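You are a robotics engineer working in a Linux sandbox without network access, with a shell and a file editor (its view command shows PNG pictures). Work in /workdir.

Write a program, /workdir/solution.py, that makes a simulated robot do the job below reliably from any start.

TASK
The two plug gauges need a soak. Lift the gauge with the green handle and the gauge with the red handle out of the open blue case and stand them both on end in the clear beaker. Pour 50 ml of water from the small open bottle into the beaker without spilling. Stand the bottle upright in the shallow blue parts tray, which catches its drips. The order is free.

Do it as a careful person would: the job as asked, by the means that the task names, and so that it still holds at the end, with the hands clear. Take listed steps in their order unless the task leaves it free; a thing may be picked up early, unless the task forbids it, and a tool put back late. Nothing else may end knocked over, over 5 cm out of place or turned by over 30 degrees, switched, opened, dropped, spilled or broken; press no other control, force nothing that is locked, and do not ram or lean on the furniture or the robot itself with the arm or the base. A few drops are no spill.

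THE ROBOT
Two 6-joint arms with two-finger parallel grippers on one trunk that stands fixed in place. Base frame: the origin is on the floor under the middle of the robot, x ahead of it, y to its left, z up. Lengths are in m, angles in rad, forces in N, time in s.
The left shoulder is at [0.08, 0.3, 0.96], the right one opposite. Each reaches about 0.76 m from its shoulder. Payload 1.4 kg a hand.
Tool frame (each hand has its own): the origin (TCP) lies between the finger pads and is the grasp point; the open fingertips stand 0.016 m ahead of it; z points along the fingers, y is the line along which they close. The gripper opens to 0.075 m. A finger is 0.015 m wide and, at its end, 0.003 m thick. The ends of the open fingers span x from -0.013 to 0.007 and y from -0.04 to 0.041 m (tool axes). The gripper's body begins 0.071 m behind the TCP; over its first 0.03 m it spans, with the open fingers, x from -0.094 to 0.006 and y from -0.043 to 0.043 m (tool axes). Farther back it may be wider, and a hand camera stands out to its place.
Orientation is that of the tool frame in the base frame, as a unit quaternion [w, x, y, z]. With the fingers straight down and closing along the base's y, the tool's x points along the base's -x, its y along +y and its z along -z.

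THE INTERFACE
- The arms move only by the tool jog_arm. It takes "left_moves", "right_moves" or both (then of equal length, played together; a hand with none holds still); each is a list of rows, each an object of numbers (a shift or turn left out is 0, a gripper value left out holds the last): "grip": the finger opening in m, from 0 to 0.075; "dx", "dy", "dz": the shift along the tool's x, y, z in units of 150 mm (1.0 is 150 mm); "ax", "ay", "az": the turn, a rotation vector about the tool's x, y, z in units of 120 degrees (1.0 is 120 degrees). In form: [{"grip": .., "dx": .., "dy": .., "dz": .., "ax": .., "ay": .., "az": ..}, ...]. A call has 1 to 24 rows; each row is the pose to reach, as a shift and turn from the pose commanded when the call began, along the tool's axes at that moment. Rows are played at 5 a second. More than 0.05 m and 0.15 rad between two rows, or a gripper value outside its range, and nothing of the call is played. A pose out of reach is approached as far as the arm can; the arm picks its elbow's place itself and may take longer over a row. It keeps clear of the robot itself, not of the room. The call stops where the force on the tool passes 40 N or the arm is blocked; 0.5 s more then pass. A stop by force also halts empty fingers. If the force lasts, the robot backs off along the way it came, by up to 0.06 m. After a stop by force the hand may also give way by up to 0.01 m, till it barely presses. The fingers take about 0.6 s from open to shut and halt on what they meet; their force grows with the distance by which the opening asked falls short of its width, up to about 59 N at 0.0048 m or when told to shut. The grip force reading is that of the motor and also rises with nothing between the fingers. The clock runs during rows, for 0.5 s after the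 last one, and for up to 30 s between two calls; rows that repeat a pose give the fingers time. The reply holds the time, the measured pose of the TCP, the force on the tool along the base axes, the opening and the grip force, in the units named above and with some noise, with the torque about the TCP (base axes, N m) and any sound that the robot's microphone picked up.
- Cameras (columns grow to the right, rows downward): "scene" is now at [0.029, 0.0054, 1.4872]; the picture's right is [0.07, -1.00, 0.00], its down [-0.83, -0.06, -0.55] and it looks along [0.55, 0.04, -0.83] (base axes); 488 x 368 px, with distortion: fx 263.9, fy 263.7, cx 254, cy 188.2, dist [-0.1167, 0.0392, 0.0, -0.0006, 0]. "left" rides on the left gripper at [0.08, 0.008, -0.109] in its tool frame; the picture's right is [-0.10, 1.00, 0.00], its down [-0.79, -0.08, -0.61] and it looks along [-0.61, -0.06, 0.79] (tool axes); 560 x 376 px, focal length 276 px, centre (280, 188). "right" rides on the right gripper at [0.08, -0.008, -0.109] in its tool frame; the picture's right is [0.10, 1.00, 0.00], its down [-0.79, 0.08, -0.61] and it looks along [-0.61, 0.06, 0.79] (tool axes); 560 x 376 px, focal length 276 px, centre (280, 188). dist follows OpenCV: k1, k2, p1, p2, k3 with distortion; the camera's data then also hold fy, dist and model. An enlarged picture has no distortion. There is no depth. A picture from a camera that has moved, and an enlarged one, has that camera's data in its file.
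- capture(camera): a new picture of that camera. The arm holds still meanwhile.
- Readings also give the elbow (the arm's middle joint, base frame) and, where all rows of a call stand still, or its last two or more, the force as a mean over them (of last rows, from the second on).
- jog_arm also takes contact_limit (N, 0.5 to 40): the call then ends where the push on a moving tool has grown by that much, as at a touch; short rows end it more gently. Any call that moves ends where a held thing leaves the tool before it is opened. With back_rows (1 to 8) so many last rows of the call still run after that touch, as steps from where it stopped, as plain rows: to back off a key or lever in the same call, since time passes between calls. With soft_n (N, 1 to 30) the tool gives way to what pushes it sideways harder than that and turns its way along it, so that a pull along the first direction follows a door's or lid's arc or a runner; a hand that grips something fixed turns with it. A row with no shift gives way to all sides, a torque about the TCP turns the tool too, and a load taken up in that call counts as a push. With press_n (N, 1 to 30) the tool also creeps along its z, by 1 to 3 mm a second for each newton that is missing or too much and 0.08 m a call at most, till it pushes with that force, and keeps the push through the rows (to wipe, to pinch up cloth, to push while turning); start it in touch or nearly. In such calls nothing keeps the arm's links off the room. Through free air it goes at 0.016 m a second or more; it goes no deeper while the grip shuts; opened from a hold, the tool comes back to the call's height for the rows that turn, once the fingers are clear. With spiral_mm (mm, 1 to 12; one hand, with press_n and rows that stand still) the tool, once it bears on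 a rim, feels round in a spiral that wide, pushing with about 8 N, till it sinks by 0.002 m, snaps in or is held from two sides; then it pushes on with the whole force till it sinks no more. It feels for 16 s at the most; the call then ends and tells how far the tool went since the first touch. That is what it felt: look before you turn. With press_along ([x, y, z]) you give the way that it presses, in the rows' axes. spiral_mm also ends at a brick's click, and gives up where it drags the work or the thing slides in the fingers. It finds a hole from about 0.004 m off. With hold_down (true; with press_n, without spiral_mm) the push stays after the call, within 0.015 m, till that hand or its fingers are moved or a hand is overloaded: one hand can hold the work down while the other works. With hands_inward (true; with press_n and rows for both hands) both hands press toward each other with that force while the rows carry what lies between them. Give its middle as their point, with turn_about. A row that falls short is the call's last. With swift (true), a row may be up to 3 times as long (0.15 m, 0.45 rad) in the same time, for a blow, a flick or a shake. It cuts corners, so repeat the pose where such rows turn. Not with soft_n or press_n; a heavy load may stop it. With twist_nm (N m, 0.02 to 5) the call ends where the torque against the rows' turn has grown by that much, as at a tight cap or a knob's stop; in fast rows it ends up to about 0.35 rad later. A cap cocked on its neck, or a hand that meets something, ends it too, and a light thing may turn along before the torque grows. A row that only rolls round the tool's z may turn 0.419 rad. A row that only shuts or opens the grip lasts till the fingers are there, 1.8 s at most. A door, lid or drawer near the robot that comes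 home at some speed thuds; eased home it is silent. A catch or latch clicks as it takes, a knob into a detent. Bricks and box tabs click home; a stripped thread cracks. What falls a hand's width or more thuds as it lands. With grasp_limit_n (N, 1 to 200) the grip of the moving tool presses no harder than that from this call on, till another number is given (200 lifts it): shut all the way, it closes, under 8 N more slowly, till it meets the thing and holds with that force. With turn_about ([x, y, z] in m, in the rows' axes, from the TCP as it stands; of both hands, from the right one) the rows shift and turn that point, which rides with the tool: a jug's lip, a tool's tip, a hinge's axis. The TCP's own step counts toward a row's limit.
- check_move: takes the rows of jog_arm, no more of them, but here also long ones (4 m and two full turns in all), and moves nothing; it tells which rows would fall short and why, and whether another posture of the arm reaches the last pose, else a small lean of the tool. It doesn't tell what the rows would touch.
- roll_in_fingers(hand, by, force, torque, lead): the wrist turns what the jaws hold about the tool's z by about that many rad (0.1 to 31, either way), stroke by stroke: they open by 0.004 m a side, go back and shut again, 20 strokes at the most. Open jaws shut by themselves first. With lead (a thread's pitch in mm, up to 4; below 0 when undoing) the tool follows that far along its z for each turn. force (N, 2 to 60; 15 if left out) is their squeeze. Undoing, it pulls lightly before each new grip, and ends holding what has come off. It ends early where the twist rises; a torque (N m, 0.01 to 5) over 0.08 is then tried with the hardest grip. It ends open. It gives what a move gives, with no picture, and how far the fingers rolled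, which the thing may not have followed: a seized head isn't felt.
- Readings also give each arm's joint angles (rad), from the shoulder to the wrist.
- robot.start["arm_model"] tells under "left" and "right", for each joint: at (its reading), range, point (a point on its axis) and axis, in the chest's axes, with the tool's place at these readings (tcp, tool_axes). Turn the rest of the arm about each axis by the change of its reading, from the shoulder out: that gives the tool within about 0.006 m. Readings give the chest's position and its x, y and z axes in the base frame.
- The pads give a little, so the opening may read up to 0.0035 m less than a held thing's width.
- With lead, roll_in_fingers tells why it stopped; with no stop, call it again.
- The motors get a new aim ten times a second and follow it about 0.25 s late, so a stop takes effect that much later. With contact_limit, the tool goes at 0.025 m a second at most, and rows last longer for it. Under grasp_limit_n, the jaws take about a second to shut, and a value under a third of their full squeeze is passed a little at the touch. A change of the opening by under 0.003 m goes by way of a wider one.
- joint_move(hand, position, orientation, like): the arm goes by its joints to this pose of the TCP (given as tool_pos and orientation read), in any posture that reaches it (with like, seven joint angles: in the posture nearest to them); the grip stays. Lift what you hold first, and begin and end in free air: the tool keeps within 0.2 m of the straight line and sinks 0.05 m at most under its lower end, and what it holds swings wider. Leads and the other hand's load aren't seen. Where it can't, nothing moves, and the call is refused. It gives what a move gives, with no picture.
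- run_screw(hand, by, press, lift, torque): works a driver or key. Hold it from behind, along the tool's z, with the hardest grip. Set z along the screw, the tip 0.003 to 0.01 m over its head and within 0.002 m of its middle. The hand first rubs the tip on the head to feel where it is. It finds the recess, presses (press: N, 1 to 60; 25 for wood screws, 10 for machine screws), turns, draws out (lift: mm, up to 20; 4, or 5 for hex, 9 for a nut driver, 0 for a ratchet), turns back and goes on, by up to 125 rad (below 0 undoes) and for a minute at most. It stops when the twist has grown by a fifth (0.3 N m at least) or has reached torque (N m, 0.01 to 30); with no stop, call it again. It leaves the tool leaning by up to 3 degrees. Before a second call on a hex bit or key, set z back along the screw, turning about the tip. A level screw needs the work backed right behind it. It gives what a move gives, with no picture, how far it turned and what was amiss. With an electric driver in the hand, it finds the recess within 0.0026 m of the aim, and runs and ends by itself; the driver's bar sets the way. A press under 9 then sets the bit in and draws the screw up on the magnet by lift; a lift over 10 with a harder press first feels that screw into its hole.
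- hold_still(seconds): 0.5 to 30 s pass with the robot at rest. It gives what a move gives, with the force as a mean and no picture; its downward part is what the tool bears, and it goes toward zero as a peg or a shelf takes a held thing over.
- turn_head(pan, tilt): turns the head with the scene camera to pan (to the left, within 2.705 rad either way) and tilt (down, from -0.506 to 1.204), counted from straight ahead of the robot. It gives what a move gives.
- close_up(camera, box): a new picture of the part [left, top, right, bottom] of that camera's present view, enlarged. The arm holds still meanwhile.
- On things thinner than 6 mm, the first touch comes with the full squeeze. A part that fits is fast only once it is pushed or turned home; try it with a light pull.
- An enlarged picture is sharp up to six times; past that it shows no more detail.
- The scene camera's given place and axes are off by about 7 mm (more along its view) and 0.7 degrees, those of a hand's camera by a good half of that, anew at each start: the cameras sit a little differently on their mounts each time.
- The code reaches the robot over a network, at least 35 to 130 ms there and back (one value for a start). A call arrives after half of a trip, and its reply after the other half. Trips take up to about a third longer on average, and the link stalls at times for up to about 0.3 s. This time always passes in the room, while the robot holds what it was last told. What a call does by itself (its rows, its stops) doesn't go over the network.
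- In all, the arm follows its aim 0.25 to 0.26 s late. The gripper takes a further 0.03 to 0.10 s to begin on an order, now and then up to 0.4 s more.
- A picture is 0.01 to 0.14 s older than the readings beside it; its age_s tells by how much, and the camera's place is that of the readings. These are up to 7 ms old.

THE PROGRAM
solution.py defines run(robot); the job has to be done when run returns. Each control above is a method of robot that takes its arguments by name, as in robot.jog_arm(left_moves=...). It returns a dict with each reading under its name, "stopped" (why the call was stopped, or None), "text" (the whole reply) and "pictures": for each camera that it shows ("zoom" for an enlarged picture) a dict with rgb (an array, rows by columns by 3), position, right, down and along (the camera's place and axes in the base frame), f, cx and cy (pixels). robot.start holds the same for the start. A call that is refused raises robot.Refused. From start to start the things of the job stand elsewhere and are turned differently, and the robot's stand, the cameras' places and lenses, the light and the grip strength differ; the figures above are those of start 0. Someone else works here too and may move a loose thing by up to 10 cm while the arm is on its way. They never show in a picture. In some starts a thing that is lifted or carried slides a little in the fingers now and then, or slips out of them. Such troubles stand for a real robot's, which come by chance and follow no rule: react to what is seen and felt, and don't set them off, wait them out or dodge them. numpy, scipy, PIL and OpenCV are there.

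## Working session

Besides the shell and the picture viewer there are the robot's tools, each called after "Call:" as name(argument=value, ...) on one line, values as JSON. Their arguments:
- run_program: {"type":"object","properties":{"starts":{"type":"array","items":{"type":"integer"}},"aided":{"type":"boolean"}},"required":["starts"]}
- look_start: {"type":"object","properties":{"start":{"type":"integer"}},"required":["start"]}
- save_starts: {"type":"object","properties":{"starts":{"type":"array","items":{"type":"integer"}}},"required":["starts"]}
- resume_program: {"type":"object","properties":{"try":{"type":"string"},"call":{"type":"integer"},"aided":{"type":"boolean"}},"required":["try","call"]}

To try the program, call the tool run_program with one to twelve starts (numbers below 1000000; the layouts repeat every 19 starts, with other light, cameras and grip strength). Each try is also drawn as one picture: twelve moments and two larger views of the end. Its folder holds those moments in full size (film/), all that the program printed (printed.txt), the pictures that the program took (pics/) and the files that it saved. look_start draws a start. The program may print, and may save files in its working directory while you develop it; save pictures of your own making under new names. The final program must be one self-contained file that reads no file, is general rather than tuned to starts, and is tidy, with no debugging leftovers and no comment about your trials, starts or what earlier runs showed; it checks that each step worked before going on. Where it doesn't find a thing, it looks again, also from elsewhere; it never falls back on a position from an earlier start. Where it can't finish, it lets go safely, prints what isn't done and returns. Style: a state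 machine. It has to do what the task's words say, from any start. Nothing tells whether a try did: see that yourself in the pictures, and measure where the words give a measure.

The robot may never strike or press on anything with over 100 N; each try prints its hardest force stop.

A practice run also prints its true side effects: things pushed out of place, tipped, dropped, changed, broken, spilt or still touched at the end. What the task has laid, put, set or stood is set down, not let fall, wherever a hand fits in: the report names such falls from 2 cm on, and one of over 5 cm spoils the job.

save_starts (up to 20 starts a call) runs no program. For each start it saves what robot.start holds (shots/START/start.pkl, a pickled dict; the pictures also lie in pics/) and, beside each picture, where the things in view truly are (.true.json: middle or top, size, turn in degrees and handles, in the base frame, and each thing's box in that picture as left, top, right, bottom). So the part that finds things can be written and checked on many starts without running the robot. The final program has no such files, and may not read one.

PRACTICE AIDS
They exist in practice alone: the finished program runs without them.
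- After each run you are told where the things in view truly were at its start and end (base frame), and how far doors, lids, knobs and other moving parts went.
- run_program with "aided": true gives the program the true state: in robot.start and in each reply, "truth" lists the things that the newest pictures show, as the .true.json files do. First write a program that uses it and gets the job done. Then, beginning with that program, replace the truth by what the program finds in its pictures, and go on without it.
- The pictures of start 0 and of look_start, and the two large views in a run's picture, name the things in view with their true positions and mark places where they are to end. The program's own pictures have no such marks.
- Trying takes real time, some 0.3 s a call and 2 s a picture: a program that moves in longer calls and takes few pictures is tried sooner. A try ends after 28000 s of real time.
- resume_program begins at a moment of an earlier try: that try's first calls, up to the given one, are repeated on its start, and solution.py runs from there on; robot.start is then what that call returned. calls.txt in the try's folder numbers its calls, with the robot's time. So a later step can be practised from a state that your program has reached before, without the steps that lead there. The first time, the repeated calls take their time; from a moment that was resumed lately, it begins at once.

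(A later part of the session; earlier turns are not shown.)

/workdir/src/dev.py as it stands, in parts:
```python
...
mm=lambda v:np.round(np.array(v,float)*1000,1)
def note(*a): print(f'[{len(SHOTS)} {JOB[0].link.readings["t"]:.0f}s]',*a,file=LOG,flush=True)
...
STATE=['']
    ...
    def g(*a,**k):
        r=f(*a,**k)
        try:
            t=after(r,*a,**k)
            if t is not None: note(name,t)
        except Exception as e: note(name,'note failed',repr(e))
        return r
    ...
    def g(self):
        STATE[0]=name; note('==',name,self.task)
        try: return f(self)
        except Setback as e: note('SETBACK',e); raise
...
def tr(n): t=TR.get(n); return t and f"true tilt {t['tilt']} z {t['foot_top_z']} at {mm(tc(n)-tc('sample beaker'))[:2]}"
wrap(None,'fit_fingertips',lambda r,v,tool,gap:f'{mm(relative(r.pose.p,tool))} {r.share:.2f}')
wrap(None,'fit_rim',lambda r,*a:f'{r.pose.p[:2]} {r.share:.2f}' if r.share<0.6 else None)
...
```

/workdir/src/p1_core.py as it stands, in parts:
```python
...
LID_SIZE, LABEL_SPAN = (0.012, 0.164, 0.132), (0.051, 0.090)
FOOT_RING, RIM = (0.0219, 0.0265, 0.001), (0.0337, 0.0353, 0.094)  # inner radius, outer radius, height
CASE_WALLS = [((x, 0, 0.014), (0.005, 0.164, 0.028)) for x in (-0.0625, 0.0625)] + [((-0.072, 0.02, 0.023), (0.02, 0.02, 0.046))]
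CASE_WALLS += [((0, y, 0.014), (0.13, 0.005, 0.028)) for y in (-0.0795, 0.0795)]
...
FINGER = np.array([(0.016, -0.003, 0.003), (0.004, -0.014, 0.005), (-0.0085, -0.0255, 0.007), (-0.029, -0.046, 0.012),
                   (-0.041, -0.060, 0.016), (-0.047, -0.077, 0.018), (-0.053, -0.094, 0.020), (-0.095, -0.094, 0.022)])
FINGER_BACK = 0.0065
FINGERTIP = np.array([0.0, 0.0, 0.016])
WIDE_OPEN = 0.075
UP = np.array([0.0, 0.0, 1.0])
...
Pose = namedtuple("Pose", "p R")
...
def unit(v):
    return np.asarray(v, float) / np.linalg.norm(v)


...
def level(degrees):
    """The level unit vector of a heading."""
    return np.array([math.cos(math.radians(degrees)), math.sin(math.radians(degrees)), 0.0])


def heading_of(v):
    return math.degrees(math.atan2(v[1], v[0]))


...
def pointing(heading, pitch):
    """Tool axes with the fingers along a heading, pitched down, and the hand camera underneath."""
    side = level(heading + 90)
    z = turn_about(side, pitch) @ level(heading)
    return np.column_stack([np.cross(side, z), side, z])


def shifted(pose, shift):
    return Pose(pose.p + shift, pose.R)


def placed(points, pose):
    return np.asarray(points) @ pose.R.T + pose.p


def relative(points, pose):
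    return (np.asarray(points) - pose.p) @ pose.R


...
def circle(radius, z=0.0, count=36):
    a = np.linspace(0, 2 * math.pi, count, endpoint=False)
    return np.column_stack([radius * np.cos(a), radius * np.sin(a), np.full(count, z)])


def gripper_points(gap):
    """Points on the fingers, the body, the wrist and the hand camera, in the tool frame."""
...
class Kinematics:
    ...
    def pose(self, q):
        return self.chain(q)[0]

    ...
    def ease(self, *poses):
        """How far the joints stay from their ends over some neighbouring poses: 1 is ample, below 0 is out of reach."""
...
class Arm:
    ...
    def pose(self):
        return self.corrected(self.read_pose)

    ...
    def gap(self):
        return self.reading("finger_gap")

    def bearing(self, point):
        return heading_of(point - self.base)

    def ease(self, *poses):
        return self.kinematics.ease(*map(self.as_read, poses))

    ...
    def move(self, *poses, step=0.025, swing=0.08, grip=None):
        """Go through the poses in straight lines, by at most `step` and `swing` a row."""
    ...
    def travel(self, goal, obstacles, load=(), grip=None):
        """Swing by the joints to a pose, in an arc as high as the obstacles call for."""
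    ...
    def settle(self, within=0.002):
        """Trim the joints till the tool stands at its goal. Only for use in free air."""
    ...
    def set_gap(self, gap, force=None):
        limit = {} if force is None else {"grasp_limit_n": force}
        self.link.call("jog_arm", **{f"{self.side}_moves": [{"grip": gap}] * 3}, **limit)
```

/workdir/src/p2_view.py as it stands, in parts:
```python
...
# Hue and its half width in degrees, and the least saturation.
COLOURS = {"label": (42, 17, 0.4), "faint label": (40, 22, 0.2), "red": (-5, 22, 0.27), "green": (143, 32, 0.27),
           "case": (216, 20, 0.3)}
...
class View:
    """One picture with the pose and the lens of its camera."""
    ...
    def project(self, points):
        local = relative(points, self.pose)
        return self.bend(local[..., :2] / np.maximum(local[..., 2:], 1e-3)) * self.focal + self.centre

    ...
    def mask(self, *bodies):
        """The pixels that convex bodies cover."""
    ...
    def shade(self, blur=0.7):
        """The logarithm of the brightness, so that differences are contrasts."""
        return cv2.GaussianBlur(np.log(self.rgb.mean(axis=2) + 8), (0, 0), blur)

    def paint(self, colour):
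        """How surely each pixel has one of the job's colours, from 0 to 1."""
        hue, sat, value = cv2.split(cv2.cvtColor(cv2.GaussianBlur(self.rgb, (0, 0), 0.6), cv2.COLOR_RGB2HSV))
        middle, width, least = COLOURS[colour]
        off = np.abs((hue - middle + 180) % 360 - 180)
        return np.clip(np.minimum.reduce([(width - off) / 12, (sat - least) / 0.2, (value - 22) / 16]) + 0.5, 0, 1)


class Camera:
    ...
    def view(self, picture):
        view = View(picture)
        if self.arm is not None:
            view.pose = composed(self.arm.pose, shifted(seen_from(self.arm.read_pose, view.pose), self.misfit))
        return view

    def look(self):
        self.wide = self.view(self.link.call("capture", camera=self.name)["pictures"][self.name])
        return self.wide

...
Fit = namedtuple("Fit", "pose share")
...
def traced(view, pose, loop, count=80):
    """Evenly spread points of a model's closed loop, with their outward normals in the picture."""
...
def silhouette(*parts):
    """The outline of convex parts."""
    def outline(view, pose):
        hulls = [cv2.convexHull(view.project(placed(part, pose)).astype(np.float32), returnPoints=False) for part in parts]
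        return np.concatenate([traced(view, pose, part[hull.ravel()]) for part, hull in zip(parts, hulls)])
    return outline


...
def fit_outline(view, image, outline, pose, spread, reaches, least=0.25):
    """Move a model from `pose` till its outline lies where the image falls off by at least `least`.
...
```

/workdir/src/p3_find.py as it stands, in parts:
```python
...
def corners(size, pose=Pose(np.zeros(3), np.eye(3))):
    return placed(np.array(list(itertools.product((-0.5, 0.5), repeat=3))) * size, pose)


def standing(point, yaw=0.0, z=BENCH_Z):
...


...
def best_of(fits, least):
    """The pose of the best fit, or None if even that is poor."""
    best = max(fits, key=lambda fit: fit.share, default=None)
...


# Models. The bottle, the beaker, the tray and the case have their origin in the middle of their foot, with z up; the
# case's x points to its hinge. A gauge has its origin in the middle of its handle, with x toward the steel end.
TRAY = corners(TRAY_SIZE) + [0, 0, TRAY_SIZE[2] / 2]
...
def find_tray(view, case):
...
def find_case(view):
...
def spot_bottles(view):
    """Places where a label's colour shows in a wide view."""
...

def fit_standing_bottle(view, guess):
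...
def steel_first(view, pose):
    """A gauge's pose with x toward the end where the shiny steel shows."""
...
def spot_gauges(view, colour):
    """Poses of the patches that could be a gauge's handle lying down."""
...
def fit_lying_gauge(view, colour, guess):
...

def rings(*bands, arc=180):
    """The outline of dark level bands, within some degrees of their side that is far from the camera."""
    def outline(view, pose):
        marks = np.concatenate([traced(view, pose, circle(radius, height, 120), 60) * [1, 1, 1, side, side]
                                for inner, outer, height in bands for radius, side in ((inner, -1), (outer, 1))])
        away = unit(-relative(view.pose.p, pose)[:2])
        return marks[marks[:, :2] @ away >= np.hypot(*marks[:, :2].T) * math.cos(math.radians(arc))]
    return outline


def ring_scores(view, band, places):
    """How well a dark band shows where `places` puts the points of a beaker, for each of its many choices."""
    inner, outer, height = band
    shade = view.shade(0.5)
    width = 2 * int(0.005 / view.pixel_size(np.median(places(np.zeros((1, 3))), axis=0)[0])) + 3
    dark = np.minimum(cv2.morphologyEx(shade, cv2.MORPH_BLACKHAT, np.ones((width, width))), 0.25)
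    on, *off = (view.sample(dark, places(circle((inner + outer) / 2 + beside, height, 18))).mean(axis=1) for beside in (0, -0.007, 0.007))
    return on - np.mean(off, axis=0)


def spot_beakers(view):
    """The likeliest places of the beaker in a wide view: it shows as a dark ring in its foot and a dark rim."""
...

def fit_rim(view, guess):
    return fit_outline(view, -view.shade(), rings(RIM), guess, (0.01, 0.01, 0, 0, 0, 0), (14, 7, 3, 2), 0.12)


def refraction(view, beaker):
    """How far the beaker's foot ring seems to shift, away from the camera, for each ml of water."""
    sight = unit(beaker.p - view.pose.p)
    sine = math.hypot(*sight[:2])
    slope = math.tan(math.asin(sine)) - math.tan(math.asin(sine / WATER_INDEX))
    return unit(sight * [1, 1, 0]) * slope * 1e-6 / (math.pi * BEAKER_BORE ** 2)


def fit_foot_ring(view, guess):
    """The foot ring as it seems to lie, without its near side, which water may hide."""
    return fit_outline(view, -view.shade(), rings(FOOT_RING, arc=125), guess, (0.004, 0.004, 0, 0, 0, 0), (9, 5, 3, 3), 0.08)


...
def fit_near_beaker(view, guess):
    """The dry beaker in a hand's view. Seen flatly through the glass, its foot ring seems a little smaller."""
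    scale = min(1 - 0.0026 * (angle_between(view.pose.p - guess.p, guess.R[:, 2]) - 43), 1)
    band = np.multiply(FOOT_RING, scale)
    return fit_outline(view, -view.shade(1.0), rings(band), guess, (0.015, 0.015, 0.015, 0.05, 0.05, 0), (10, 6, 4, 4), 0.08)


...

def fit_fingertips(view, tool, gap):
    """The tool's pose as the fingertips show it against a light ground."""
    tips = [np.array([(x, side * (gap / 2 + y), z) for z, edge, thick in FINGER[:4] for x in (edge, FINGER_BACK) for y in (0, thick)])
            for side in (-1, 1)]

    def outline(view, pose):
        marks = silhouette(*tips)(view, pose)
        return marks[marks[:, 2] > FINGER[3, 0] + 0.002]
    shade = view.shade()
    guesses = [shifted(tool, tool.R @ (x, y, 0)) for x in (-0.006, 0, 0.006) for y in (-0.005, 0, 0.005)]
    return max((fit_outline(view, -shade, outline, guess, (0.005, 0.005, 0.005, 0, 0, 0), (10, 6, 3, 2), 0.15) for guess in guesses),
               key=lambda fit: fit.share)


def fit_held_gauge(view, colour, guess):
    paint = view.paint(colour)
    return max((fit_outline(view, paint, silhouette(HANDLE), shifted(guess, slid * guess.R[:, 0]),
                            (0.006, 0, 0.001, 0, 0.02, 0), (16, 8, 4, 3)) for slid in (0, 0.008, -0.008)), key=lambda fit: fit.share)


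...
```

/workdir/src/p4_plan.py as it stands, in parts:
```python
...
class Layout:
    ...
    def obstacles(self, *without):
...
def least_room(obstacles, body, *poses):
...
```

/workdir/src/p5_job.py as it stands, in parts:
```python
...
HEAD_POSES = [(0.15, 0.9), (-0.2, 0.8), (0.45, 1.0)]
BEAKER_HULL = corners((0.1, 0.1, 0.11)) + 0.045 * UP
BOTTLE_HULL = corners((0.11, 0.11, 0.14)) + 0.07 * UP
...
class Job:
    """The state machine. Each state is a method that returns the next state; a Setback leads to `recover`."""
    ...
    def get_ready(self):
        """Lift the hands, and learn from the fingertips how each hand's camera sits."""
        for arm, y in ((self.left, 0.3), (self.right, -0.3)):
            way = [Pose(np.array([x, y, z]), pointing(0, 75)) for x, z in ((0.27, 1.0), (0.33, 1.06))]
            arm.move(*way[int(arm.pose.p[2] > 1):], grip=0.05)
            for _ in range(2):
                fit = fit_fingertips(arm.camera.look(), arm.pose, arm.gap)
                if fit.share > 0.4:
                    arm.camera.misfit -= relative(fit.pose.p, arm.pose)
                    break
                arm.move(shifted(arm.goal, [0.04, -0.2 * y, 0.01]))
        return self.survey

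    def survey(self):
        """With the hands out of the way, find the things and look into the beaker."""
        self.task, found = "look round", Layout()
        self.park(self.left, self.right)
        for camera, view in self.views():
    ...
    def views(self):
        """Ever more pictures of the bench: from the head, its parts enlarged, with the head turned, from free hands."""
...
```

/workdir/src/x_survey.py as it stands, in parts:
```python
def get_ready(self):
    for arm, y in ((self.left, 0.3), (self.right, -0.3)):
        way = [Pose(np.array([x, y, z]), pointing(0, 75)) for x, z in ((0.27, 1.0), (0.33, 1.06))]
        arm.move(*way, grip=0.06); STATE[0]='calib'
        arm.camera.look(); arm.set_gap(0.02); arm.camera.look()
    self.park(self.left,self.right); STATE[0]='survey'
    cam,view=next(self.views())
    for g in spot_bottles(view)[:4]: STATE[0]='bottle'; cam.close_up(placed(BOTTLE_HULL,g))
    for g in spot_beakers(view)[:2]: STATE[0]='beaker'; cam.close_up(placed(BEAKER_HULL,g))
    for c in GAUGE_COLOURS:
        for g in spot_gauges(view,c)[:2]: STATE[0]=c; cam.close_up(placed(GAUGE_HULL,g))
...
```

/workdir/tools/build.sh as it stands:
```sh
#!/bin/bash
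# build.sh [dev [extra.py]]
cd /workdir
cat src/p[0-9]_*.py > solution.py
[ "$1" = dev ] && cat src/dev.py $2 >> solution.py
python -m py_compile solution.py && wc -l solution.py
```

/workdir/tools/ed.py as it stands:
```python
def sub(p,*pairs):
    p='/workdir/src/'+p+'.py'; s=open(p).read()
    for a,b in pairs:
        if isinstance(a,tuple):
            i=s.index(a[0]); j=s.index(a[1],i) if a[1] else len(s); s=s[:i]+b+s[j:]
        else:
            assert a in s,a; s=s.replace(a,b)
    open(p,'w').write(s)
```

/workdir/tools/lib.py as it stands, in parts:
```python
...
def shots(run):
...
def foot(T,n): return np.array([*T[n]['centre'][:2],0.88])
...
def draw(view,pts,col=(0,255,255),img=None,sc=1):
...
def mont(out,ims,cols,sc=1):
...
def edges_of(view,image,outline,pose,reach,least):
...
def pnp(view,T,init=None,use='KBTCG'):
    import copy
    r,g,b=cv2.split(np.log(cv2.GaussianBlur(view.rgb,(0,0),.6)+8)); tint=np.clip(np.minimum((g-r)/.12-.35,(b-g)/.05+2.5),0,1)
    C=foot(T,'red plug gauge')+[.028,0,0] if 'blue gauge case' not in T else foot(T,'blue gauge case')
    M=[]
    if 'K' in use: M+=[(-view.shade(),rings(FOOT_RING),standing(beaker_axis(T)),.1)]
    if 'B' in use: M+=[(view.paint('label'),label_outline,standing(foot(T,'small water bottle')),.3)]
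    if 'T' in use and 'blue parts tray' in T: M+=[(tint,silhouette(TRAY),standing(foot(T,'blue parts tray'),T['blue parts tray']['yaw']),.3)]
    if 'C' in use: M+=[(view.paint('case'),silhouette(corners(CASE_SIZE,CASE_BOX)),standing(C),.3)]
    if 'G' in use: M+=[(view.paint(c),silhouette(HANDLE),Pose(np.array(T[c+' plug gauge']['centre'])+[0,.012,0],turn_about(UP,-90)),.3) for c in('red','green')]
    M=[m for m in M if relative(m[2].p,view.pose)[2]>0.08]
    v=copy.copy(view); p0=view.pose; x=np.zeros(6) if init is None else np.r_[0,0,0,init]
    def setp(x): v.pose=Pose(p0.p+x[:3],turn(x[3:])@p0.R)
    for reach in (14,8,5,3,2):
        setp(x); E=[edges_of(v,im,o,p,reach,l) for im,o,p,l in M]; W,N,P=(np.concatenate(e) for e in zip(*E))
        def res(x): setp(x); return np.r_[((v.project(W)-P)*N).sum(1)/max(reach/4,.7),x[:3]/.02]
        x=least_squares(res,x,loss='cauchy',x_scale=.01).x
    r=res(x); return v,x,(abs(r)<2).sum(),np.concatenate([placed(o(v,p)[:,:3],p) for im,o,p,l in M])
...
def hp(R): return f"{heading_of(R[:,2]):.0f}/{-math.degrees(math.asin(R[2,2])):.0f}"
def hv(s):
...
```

View /workdir/view/a.png

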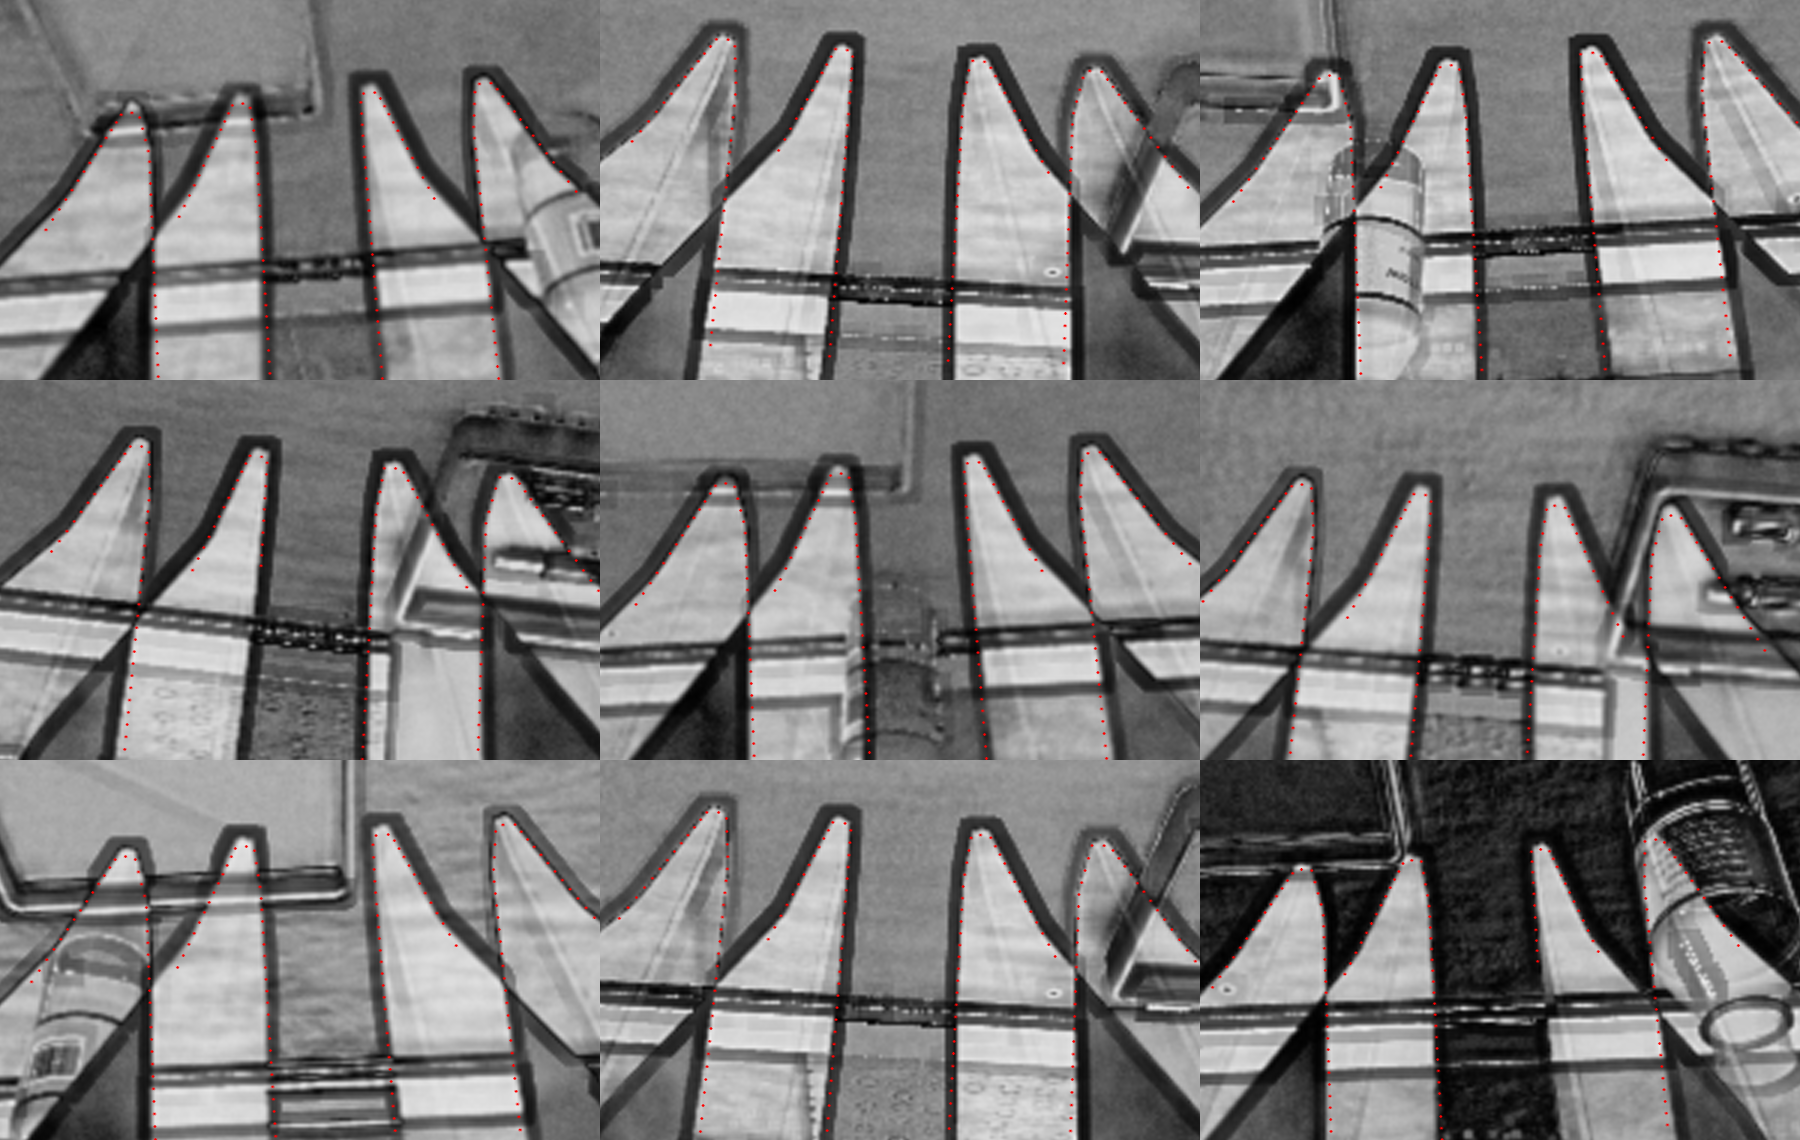

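```bash
cd /workdir; python - <<'E'
exec(open('/workdir/tools/ed.py').read())
sub('p3_find',(('def fit_fingertips','def fit_held_gauge'),'''def fit_fingertips(views, gaps, tool):
    """The tool's pose as the fingertips show it in two views that differ only in the gap."""
    tips = [np.array([(x, side * (gap / 2 + y), z - TIP_ROUNDING) for z, edge, thick in FINGER[:4]
                      for x in (edge, FINGER_BACK) for y in (0, thick)]) for side in (-1, 1) for gap in gaps]

    def outline(view, pose):
        marks = silhouette(*tips)(view, pose)
        return marks[marks[:, 2] > -0.02]
    change = views[0].shade() - views[1].shade()
    change = np.abs(change - np.median(change))
    guesses = [shifted(tool, tool.R @ (x, y, 0)) for x in (-0.006, 0, 0.006) for y in (-0.005, 0, 0.005)]
    return best_of((fit_outline(views[0], change, outline, guess, (0.005, 0.005, 0.005, 0, 0, 0), (10, 6, 3, 2), 0.15)
                    for guess in guesses), 0.4)


'''))
sub('p1_core',('FINGER_BACK = 0.0065\nFINGERTIP = np.array([0.0, 0.0, 0.016])\n','FINGER_BACK, TIP_ROUNDING = 0.0065, 0.0045\n'))
E
grep -n FINGERTIP src/p*.py
cat > /tmp/t35.py <<'E'
exec(open('/workdir/tools/lib.py').read())
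D=[]; ims=[]
for k in range(5,17):
    S=shots(f'013_start{k}')
    for a,b in (S[:2],S[2:4]):
        (v,tool),(w,_)=hv(a),hv(b); gaps=[s['read'][s['cam']+'_finger_gap'] for s in (a,b)]
        p=fit_fingertips((v,w),gaps,tool); d=(p.p-tool.p)@v.pose.R; D.append(np.r_[d,relative(p.p,tool)])
    T=S[-1]['all']; v=View(S[4]['pic']); case=find_case(v); tray=case and find_tray(v,case)
    print(k,(np.array(D[-2:])[:,:3]*1000).round(1).tolist(),'case',case and ((case.p-foot(T,'red plug gauge')-[.028,0,0])[:2]*1000).round(),case and round(heading_of(case.R[:,0])),'tray',tray and ((tray.p-foot(T,'parts tray'))[:2]*1000).round(),tray and round((heading_of(tray.R[:,0])-T['parts tray']['yaw']+90)%180-90))
    G={'bottle':iter(spot_bottles(v)),'beaker':iter(spot_beakers(v)),'red':iter(spot_gauges(v,'red')),'green':iter(spot_gauges(v,'green'))}; row=''
    for s in S[5:]:
        c=View(s['pic']); g=next(G[s['tag']])
        if s['tag']=='bottle': 
            f=fit_standing_bottle(c,g); n='small water bottle'
            m=c.paint('faint label')>.5; h=cv2.cvtColor(c.rgb,cv2.COLOR_RGB2HSV)[m&c.mask(placed(np.r_[circle(.024,.05),circle(.024,.09)],f.pose))]
            if len(h): row+=f' [hue {np.percentile(h[:,0],[10,50,90]).round()} sat {np.percentile(h[:,1],[10,50]).round(2)}]'
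        elif s['tag']=='beaker': f=fit_rim(c,g); n='sample beaker'
        else:
            n=s['tag']+' plug gauge'; f=max((fit_lying_gauge(c,s['tag'],standing(g.p,heading_of(g.R[:,0]),.89)) for g in spot_gauges(c,s['tag'])),key=lambda f:f.share)
            q=steel_first(c,f.pose); f=Fit(Pose(placed([.013,0,0],q),q.R),f.share)
        row+=f" {s['tag']} {((f.pose.p-foot(T,n))[:2]*1000).round()} {f.share:.2f}"
    print('   ',row)
print(np.mean(D,0)*1000,np.std(D,0)*1000)
E
python /tmp/t35.py
```

```text
Traceback (most recent call last):
  File "/tmp/t35.py", line 9, in <module>
    print(k,(np.array(D[-2:])[:,:3]*1000).round(1).tolist(),'case',case and ((case.p-foot(T,'red plug gauge')-[.028,0,0])[:2]*1000).round(),case and round(heading_of(case.R[:,0])),'tray',tray and ((tray.p-foot(T,'parts tray'))[:2]*1000).round(),tray and round((heading_of(tray.R[:,0])-T['parts tray']['yaw']+90)%180-90))
                                                                                                                                                                                                             ~~~~^^^^^^^^^^^^^^^^
  File "<string>", line 17, in foot
KeyError: 'centre'
```

```bash
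cd /workdir; sed -i "s/foot(T,'parts tray')/foot(T,'blue parts tray')/; s/T\['parts tray'\]/T['blue parts tray']/; s/T=S\[-1\]\['all'\]/T={**start_shot(k%19)[1],**S[-1]['all']}/" /tmp/t35.py; python /tmp/t35.py
```

```text
5 [[1.7, 0.9, 6.3], [1.4, -5.6, -0.5]] case [-3.  1.] -1 tray [-2. -2.] 0
     [hue [34. 38. 39.] sat [0.48 0.78]] bottle [-5. -5.] 0.78 beaker [-5.  1.] 0.78 beaker [-54. -14.] 0.19 red [-6. -1.] 0.96 green [-6. -1.] 0.57
6 [[4.0, -4.4, -5.4], [3.7, -0.9, 0.2]] case [-4.  0.] 2 tray [-1.  4.] 1
     [hue [34. 38. 40.] sat [0.38 0.64]] bottle [0. 5.] 0.78 beaker [3. 4.] 0.43 beaker [ 31. -86.] 0.24 red [4. 0.] 0.97 green [5. 0.] 0.96
7 [[1.9, -0.8, 1.4], [-1.5, 5.6, -0.5]] case [15.  2.] -1 tray [17.  9.] -1Traceback (most recent call last):
  File "/tmp/t35.py", line 19, in <module>
    n=s['tag']+' plug gauge'; f=max((fit_lying_gauge(c,s['tag'],standing(g.p,heading_of(g.R[:,0]),.89)) for g in spot_gauges(c,s['tag'])),key=lambda f:f.share)
                                ~~~^^^^^^^^^^^^^^^^^^^^^^^^^^^^^^^^^^^^^^^^^^^^^^^^^^^^^^^^^^^^^^^^^^^^^^^^^^^^^^^^^^^^^^^^^^^^^^^^^^^^^^^^^^^^^^^^^^^^^^^^^^^^
ValueError: max() iterable argument is empty
```

```bash
cd /workdir; sed -i "s/key=lambda f:f.share)$/key=lambda f:f.share,default=Fit(g,0))/" /tmp/t35.py; python /tmp/t35.py | tail -21
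```

```text
7 [[1.9, -0.8, 1.4], [-1.5, 5.6, -0.5]] case [15.  2.] -1 tray [17.  9.] -1
     [hue [34. 38. 39.] sat [0.43 0.72]] bottle [21.  9.] 0.74 beaker [13.  4.] 0.51 beaker [215. 294.] 0.09 red [14.  1.] 0.99 red [-24. 620.] 0.00 green [15.  1.] 0.81
8 [[3.3, -2.0, -3.3], [2.0, -2.6, -5.4]] case [-15.   0.] 2 tray [-7.  0.] 0
     [hue [34. 37. 40.] sat [0.35 0.6 ]] bottle [-9.  1.] 0.53 beaker [-7.  3.] 0.78 beaker [-80. 114.] 0.20 red [-5.  1.] 0.97 green [-5.  1.] 0.97
9 [[-3.6, 0.9, 5.9], [-5.7, 2.2, 2.7]] case [1. 3.] 1 tray [4. 6.] 1
     [hue [35. 38. 40.] sat [0.6  0.77]] bottle [2. 7.] 0.90 beaker [6. 5.] 0.45 beaker [  19. -119.] 0.17 red [8. 2.] 0.99 green [9. 2.] 1.00
10 [[0.9, 0.4, -2.4], [-3.9, 2.3, -1.4]] case [ 6. -6.] -1 tray [ 8. -9.] 0
     [hue [34. 38. 39.] sat [0.42 0.75]] bottle [  7. -13.] 0.74 beaker [  4. -11.] 0.75 beaker [ 59. 306.] 0.11 red [ 2. -7.] 0.85 green [ 2. -8.] 0.57
11 [[3.5, -0.2, 6.1], [-1.9, 0.3, 1.6]] case [0. 3.] -1 tray [0. 0.] -1
     [hue [34. 37. 38.] sat [0.47 0.74]] bottle [-1. -4.] 0.69 [hue [18. 20. 21.] sat [0.33 0.38]] bottle [-179.  113.] 0.00 beaker [-3. -1.] 0.78 beaker [ -70. -154.] 0.16 red [-4.  1.] 0.91 green [-4.  0.] 0.69
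12 [[0.9, -1.8, -5.4], [-4.4, 0.7, -2.6]] case [ 9. -4.] 0 tray [ 6. -1.] 0
     [hue [33. 37. 38.] sat [0.47 0.68]] bottle [ 5. -3.] 0.70 [hue [18. 19. 21.] sat [0.36 0.38]] bottle [-138.  112.] 0.00 beaker [ 4. -1.] 0.64 beaker [ -26. -184.] 0.14 red [ 6. -4.] 0.97 green [ 7. -5.] 0.88
13 [[0.2, 0.5, 3.2], [0.3, -3.4, 1.7]] case [10. -4.] 1 tray [11. -0.] 1
     [hue [34. 38. 39.] sat [0.48 0.72]] bottle [11.  2.] 0.76 beaker [14. -2.] 0.59 beaker [113. 217.] 0.12 red [14. -4.] 0.96 green [16. -4.] 0.94
14 [[0.7, 0.3, 0.3], [-3.4, 1.4, 1.6]] case [6. 2.] 0 tray [-2.  2.] 0
     [hue [53. 58. 59.] sat [0.63 0.79]] bottle [-88. 263.] 0.36 [hue [33. 36. 39.] sat [0.4  0.65]] bottle [-3.  2.] 0.72 [hue [18. 20. 21.] sat [0.34 0.36]] bottle [-119.   91.] 0.00 beaker [0. 3.] 0.56 beaker [-128. -201.] 0.20 red [1. 1.] 0.93 green [1. 1.] 0.93
15 [[-1.5, 0.1, -3.4], [2.2, 5.5, -1.0]] case [-3. -3.] 1 tray [-9. -8.] 0
     [hue [55. 58. 59.] sat [0.61 0.79]] bottle [-98. 388.] 0.44 [hue [32. 36. 38.] sat [0.37 0.69]] bottle [-11.  -6.] 0.68 beaker [-11.  -3.] 0.62 beaker [-152. -215.] 0.19 red [-8. -2.] 0.89 green [-8. -2.] 0.89
16 [[0.5, 0.7, -0.3], [-1.1, 2.1, -0.3]] case [ 3. -5.] 1 tray [ 5. -1.] 1
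     [hue [54. 58. 59.] sat [0.61 0.79]] bottle [-111.  264.] 0.39 [hue [33. 36. 38.] sat [0.46 0.65]] bottle [5. 0.] 0.66 [hue [18. 20. 21.] sat [0.34 0.39]] bottle [-150.   92.] 0.00 beaker [ 6. -3.] 0.40 beaker [ 33. -66.] 0.21 red [ 8. -6.] 0.99 green [ 9. -6.] 0.99
[ 0.0151  0.0802 -0.034  -0.1439  0.0389 -0.0773] [2.6983 2.5713 3.3255 3.2469 2.6851 2.6792]
```

```bash
cd /workdir; cat > /tmp/t36.py <<'E'
exec(open('/workdir/tools/lib.py').read())
ims=[]
for k in (6,9,16,7,14,11):
    S=shots(f'013_start{k}'); v=View(S[4]['pic']); s=[s for s in S if s['tag']=='beaker'][0]; c=View(s['pic']); f=fit_rim(c,spot_beakers(v)[0])
    ims.append(draw(c,placed(circle(RIM[1]+.002,RIM[2],40),f.pose),(0,0,255),sc=2)[:,180:780])
mont('view/a.png',ims,3,.9)
E
python /tmp/t36.py
```

```text
(no output)
```

View /workdir/view/a.png

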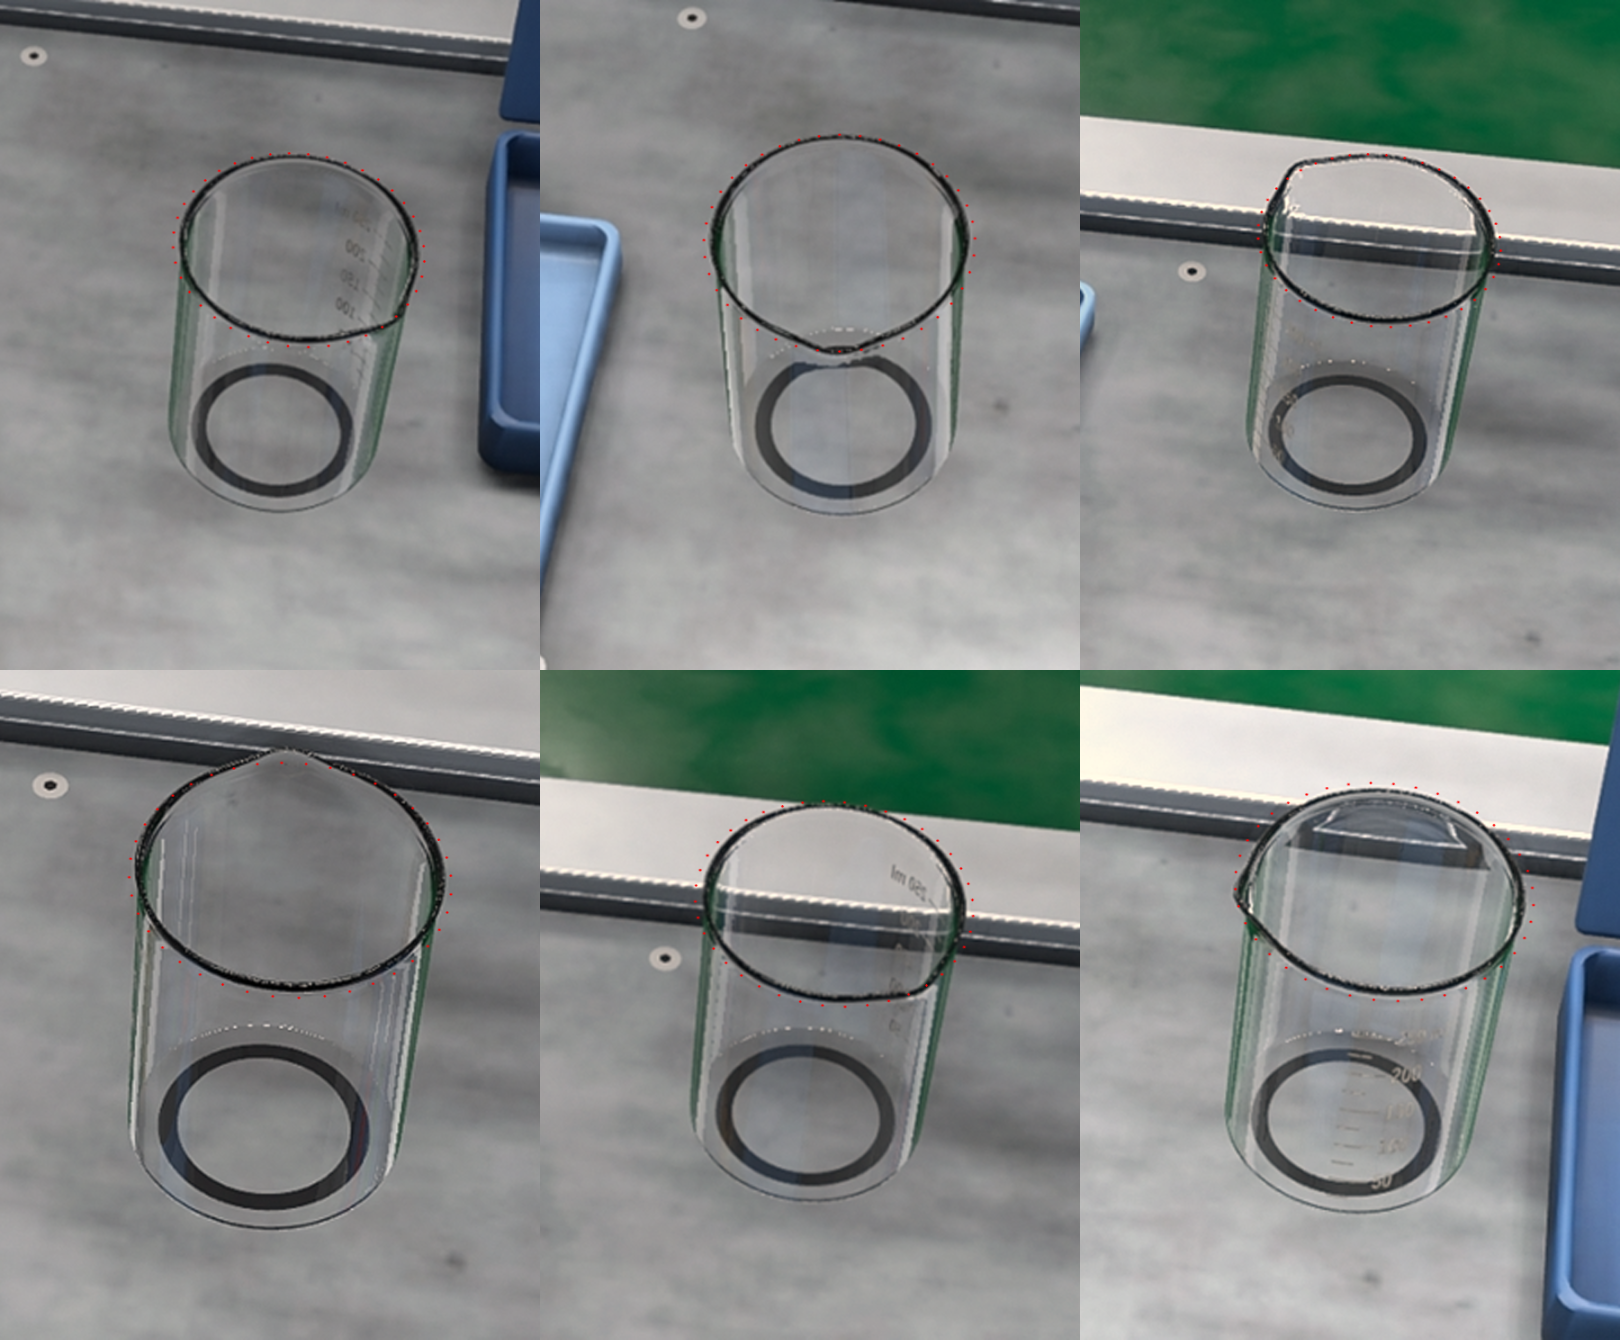

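```bash
cd /workdir; cat > /tmp/t37.py <<'E'
exec(open('/workdir/tools/lib.py').read())
def wire(loop, radius):
    def outline(view, pose):
        marks = traced(view, pose, loop, 60)
        across = marks[:, 3:] @ view.pose.R[:, :2].T @ pose.R
        return np.concatenate([np.c_[marks[:, :3] + side * radius * across, side * marks[:, 3:]] for side in (-1, 1)])
    return outline
def loop(R,ext,half,dip,pw):
    a=np.radians(np.arange(-180,180,3.)); s=np.clip(1-abs(a)/np.radians(half),0,1)**pw
    return np.c_[(R+ext*s)*np.cos(a),(R+ext*s)*np.sin(a),.094-dip*s]
data=[]
for k in range(5,17):
    S=shots(f'013_start{k}'); v=View(S[4]['pic']); s=[s for s in S if s['tag']=='beaker'][0]; c=View(s['pic']); f=fit_rim(c,spot_beakers(v)[0])
    data.append((c,standing(f.pose.p,S[-1]['all']['sample beaker']['yaw']+180)))
x=np.array([.0345,.004,35,0,1.5,.001])
for it in range(3):
    E=[]
    for i,(c,p) in enumerate(data):
        ol=wire(loop(*x[:5]),x[5]); f=fit_outline(c,-c.shade(),ol,p,(.01,.01,0,0,0,0),(7,3,2),.12); data[i]=(c,f.pose)
        m=ol(c,f.pose); W,N,P=edges_of(c,-c.shade(),ol,f.pose,3,.12); loc=relative(W,f.pose)
        cen=traced(c,f.pose,loop(*x[:5]),60)[:,:3]; j=KDTree(cen).query(loc)[1]
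        E.append((c,f.pose,np.arctan2(cen[j,1],cen[j,0]),N,P)); print(round(f.share,2),end=' ')
    def res(y):
        out=[]
        for i,(c,p,a,N,P) in enumerate(E):
            R,ext,half,dip,pw,w=y[:6]; s=np.clip(1-abs(a)/np.radians(half),0,1)**pw
            W=placed(np.c_[(R+ext*s)*np.cos(a),(R+ext*s)*np.sin(a),.094-dip*s],p)+[*y[6+2*i:8+2*i],0]+w*N@c.pose.R[:,:2].T
            out.append(((c.project(W)-P)*N).sum(1))
        return np.concatenate(out)
    r=least_squares(res,np.r_[x,np.zeros(24)],loss='cauchy',f_scale=.5,x_scale=np.r_[.001,.001,5,.001,.3,.001,np.full(24,.001)]); x=r.x[:6]; print(x*[1000,1000,1,1000,1,1000],np.median(abs(r.fun)))
E
python /tmp/t37.py
```

```text
0.68 0.66 0.42 0.75 0.57 0.68 0.66 0.68 0.57 0.66 0.56 0.58 [34.5613  3.5589 30.1699 -0.5041  1.442   0.8767] 0.41791039812136116
0.71 0.65 0.48 0.8 0.66 0.74 0.69 0.72 0.62 0.74 0.58 0.58 [34.5644  3.4267 29.6217 -0.5438  1.4866  0.842 ] 0.34222094548001636
0.75 0.65 0.49 0.81 0.66 0.75 0.72 0.69 0.62 0.72 0.61 0.56 [34.5645  3.4169 28.9741 -0.5876  1.5022  0.8244] 0.29917915797453487
```

```bash
cd /workdir; python - <<'E'
exec(open('/workdir/tools/ed.py').read())
sub('p2_view',('"label": (42, 17, 0.4), "faint label": (40, 22, 0.2)','"label": (38, 13, 0.4), "faint label": (38, 15, 0.2)'))
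sub('p3_find',(('def rings(','def ring_scores'),'''def band_outline(band, arc=180):
    """The outline of a level band, within some degrees of its side that is far from the camera."""
    inner, outer, height = band

    def outline(view, pose):
        marks = np.concatenate([traced(view, pose, circle(radius, height, 120), 60) * [1, 1, 1, side, side]
                                for radius, side in ((inner, -1), (outer, 1))])
        away = unit(-relative(view.pose.p, pose)[:2])
        return marks[marks[:, :2] @ away >= np.hypot(*marks[:, :2].T) * math.cos(math.radians(arc))]
    return outline


def rim_outline(view, pose):
    """The outline of the round bead along the beaker's rim and spout."""
    inner, outer, height = RIM
    spout = SPOUT_LENGTH * np.clip(1 - np.abs((np.arange(0, 360, 3) + 180) % 360 - 180) / SPOUT_ARC, 0, 1) ** 1.5
    marks = traced(view, pose, circle((inner + outer) / 2 + spout, height, 120), 60)
    across = (outer - inner) / 2 * marks[:, 3:] @ view.pose.R[:, :2].T @ pose.R
    return np.concatenate([np.c_[marks[:, :3] + side * across, side * marks[:, 3:]] for side in (-1, 1)])


'''),(('def fit_rim','def refraction'),'''def fit_rim(view, guess):
    dark = -view.shade()
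    place = fit_outline(view, dark, band_outline(RIM), guess, (0.01, 0.01, 0, 0, 0, 0), (14, 7), 0.12).pose.p
    return max((fit_outline(view, dark, rim_outline, standing(place, yaw), (0.003, 0.003, 0, 0, 0, 0.3), (7, 4, 3), 0.12)
                for yaw in range(0, 360, 30)), key=lambda fit: fit.share)


'''),('rings(FOOT_RING, arc=125)','band_outline(FOOT_RING, 125)'),('rings(band)','band_outline(band)'),
("""with z up; the
# case's x points to its hinge. A gauge has its origin in the middle of its handle, with x toward the steel end.""","""with z up; x points
# to the case's hinge and the beaker's spout. A gauge has its origin in the middle of its handle, with x toward the steel."""))
sub('p1_core',('(0.0337, 0.0353, 0.094)  # inner radius, outer radius, height\n','(0.0337, 0.0354, 0.094)  # inner radius, outer radius, height\nSPOUT_LENGTH, SPOUT_ARC = 0.0035, 29\n'))
sub('p5_job',(('''            for _ in range(2):
                fit = fit_fingertips''','        return self.survey'),'''            for _ in range(2):
                gaps, views = [], []
                for gap in (0.06, 0.02):
                    arm.set_gap(gap)
                    gaps.append(arm.gap)
                    views.append(arm.camera.look())
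                seen = fit_fingertips(views, gaps, arm.pose)
                if seen is not None and np.linalg.norm(seen.p - arm.pose.p) < 0.015:
                    arm.camera.misfit -= relative(seen.p, arm.pose)
                    break
                arm.move(shifted(arm.goal, [0.04, -0.2 * y, 0.01]))
'''),('grip=0.05)','grip=0.06)'),('BEAKER_HULL = corners((0.1, 0.1, 0.11)) + 0.045 * UP','BEAKER_HULL = np.r_[circle(0.05, -0.015), circle(0.05, 0.11)]'))
sub('dev',("lambda r,v,tool,gap:f'{mm(relative(r.pose.p,tool))} {r.share:.2f}'","lambda r,v,gap,tool:f'{r and mm(relative(r.p,tool))}'"))
E
sed -i 's/rings(FOOT_RING)/band_outline(FOOT_RING)/' tools/lib.py
cat > /tmp/t38.py <<'E'
exec(open('/workdir/tools/lib.py').read())
for k in range(5,17):
    S=shots(f'013_start{k}'); v=View(S[4]['pic']); T=S[-1]['all']; row=''
    for s,g in zip([s for s in S if s['tag']=='beaker'],spot_beakers(v)):
        t=time.time(); c=View(s['pic']); f=fit_rim(c,g); ring=fit_foot_ring(c,f.pose)
        row+=f" {f.share:.2f} yaw {(heading_of(f.pose.R[:,0])-T['sample beaker']['yaw'])%360-180:.0f} ring-rim {((ring.pose.p-f.pose.p)*1000)[:2].round(2)} {time.time()-t:.2f}s"
    print(k,row,len(spot_bottles(v)))
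E
python /tmp/t38.py
cat > src/x_rim.py <<'E'
def choose(self):
    arm=self.right; b=self.layout.beaker; ob=self.layout.obstacles('beaker')
    for sw in (0,40):
        h=arm.bearing(b.p)+sw
        for pitch in (42,36,30):
            mid=Pose(b.p+0.135*UP+0.008*level(h),pointing(h,pitch)); high=Pose(b.p+0.195*UP+0.008*level(h),pointing(h,pitch-10)); sight=Pose(high.p-0.07*level(h),pointing(h,pitch+6))
            if arm.ease(sight,high,mid)>0 and least_room(ob,gripper_points(.014),sight,mid)>.01: break
        else: note('none',sw); continue
        arm.travel(sight,self.layout.obstacles(),grip=.014); arm.settle(); STATE[0]='sight'; arm.camera.look()
        arm.move(high,mid); arm.settle(); STATE[0]='mid'; arm.camera.look(); arm.move(high,sight); note(hp(mid.R))
Job.choose=choose
E
tools/build.sh dev src/x_rim.py
```

```text
5  0.95 yaw -0 ring-rim [-1.42 -0.19] 1.27s 0.26 yaw 32 ring-rim [ 0.78 -0.66] 1.29s 1
6  0.72 yaw 3 ring-rim [-1.02 -0.17] 1.01s 0.30 yaw -171 ring-rim [ 4.52 -1.04] 1.20s 1
7  0.62 yaw -37 ring-rim [0.82 1.25] 1.37s 0.23 yaw -43 ring-rim [4.24 5.57] 1.20s 1
8  0.93 yaw 1 ring-rim [-1.76 -0.9 ] 1.01s 0.20 yaw -88 ring-rim [-5.51  0.25] 1.13s 1
9  0.73 yaw -4 ring-rim [-0.43 -0.27] 1.14s 0.24 yaw -147 ring-rim [ 0.36 -0.35] 1.11s 1
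10  0.87 yaw 4 ring-rim [-0.87 -0.13] 1.32s 0.22 yaw 33 ring-rim [-0.84 -4.17] 1.33s 1
11  0.92 yaw 7 ring-rim [-1.52  0.57] 1.64s 0.21 yaw 46 ring-rim [-0.64 -0.98] 1.58s 1
12  0.79 yaw 4 ring-rim [-0.97 -0.52] 1.09s 0.23 yaw 20 ring-rim [ 5.79 -2.82] 1.63s 1
13  0.72 yaw -113 ring-rim [-0.19 -0.52] 1.58s 0.23 yaw -119 ring-rim [3.69 1.22] 1.78s 1
14  0.79 yaw -3 ring-rim [-0.83  0.12] 1.55s 0.23 yaw -70 ring-rim [-1.8  -0.61] 1.42s 1
15  0.76 yaw -2 ring-rim [-0.63 -0.12] 1.36s 0.24 yaw 73 ring-rim [-0.67 -1.4 ] 1.42s 1
16  0.69 yaw -74 ring-rim [-0.36  0.07] 1.63s 0.27 yaw 164 ring-rim [0.94 3.98] 1.79s 1
1737 solution.py
```

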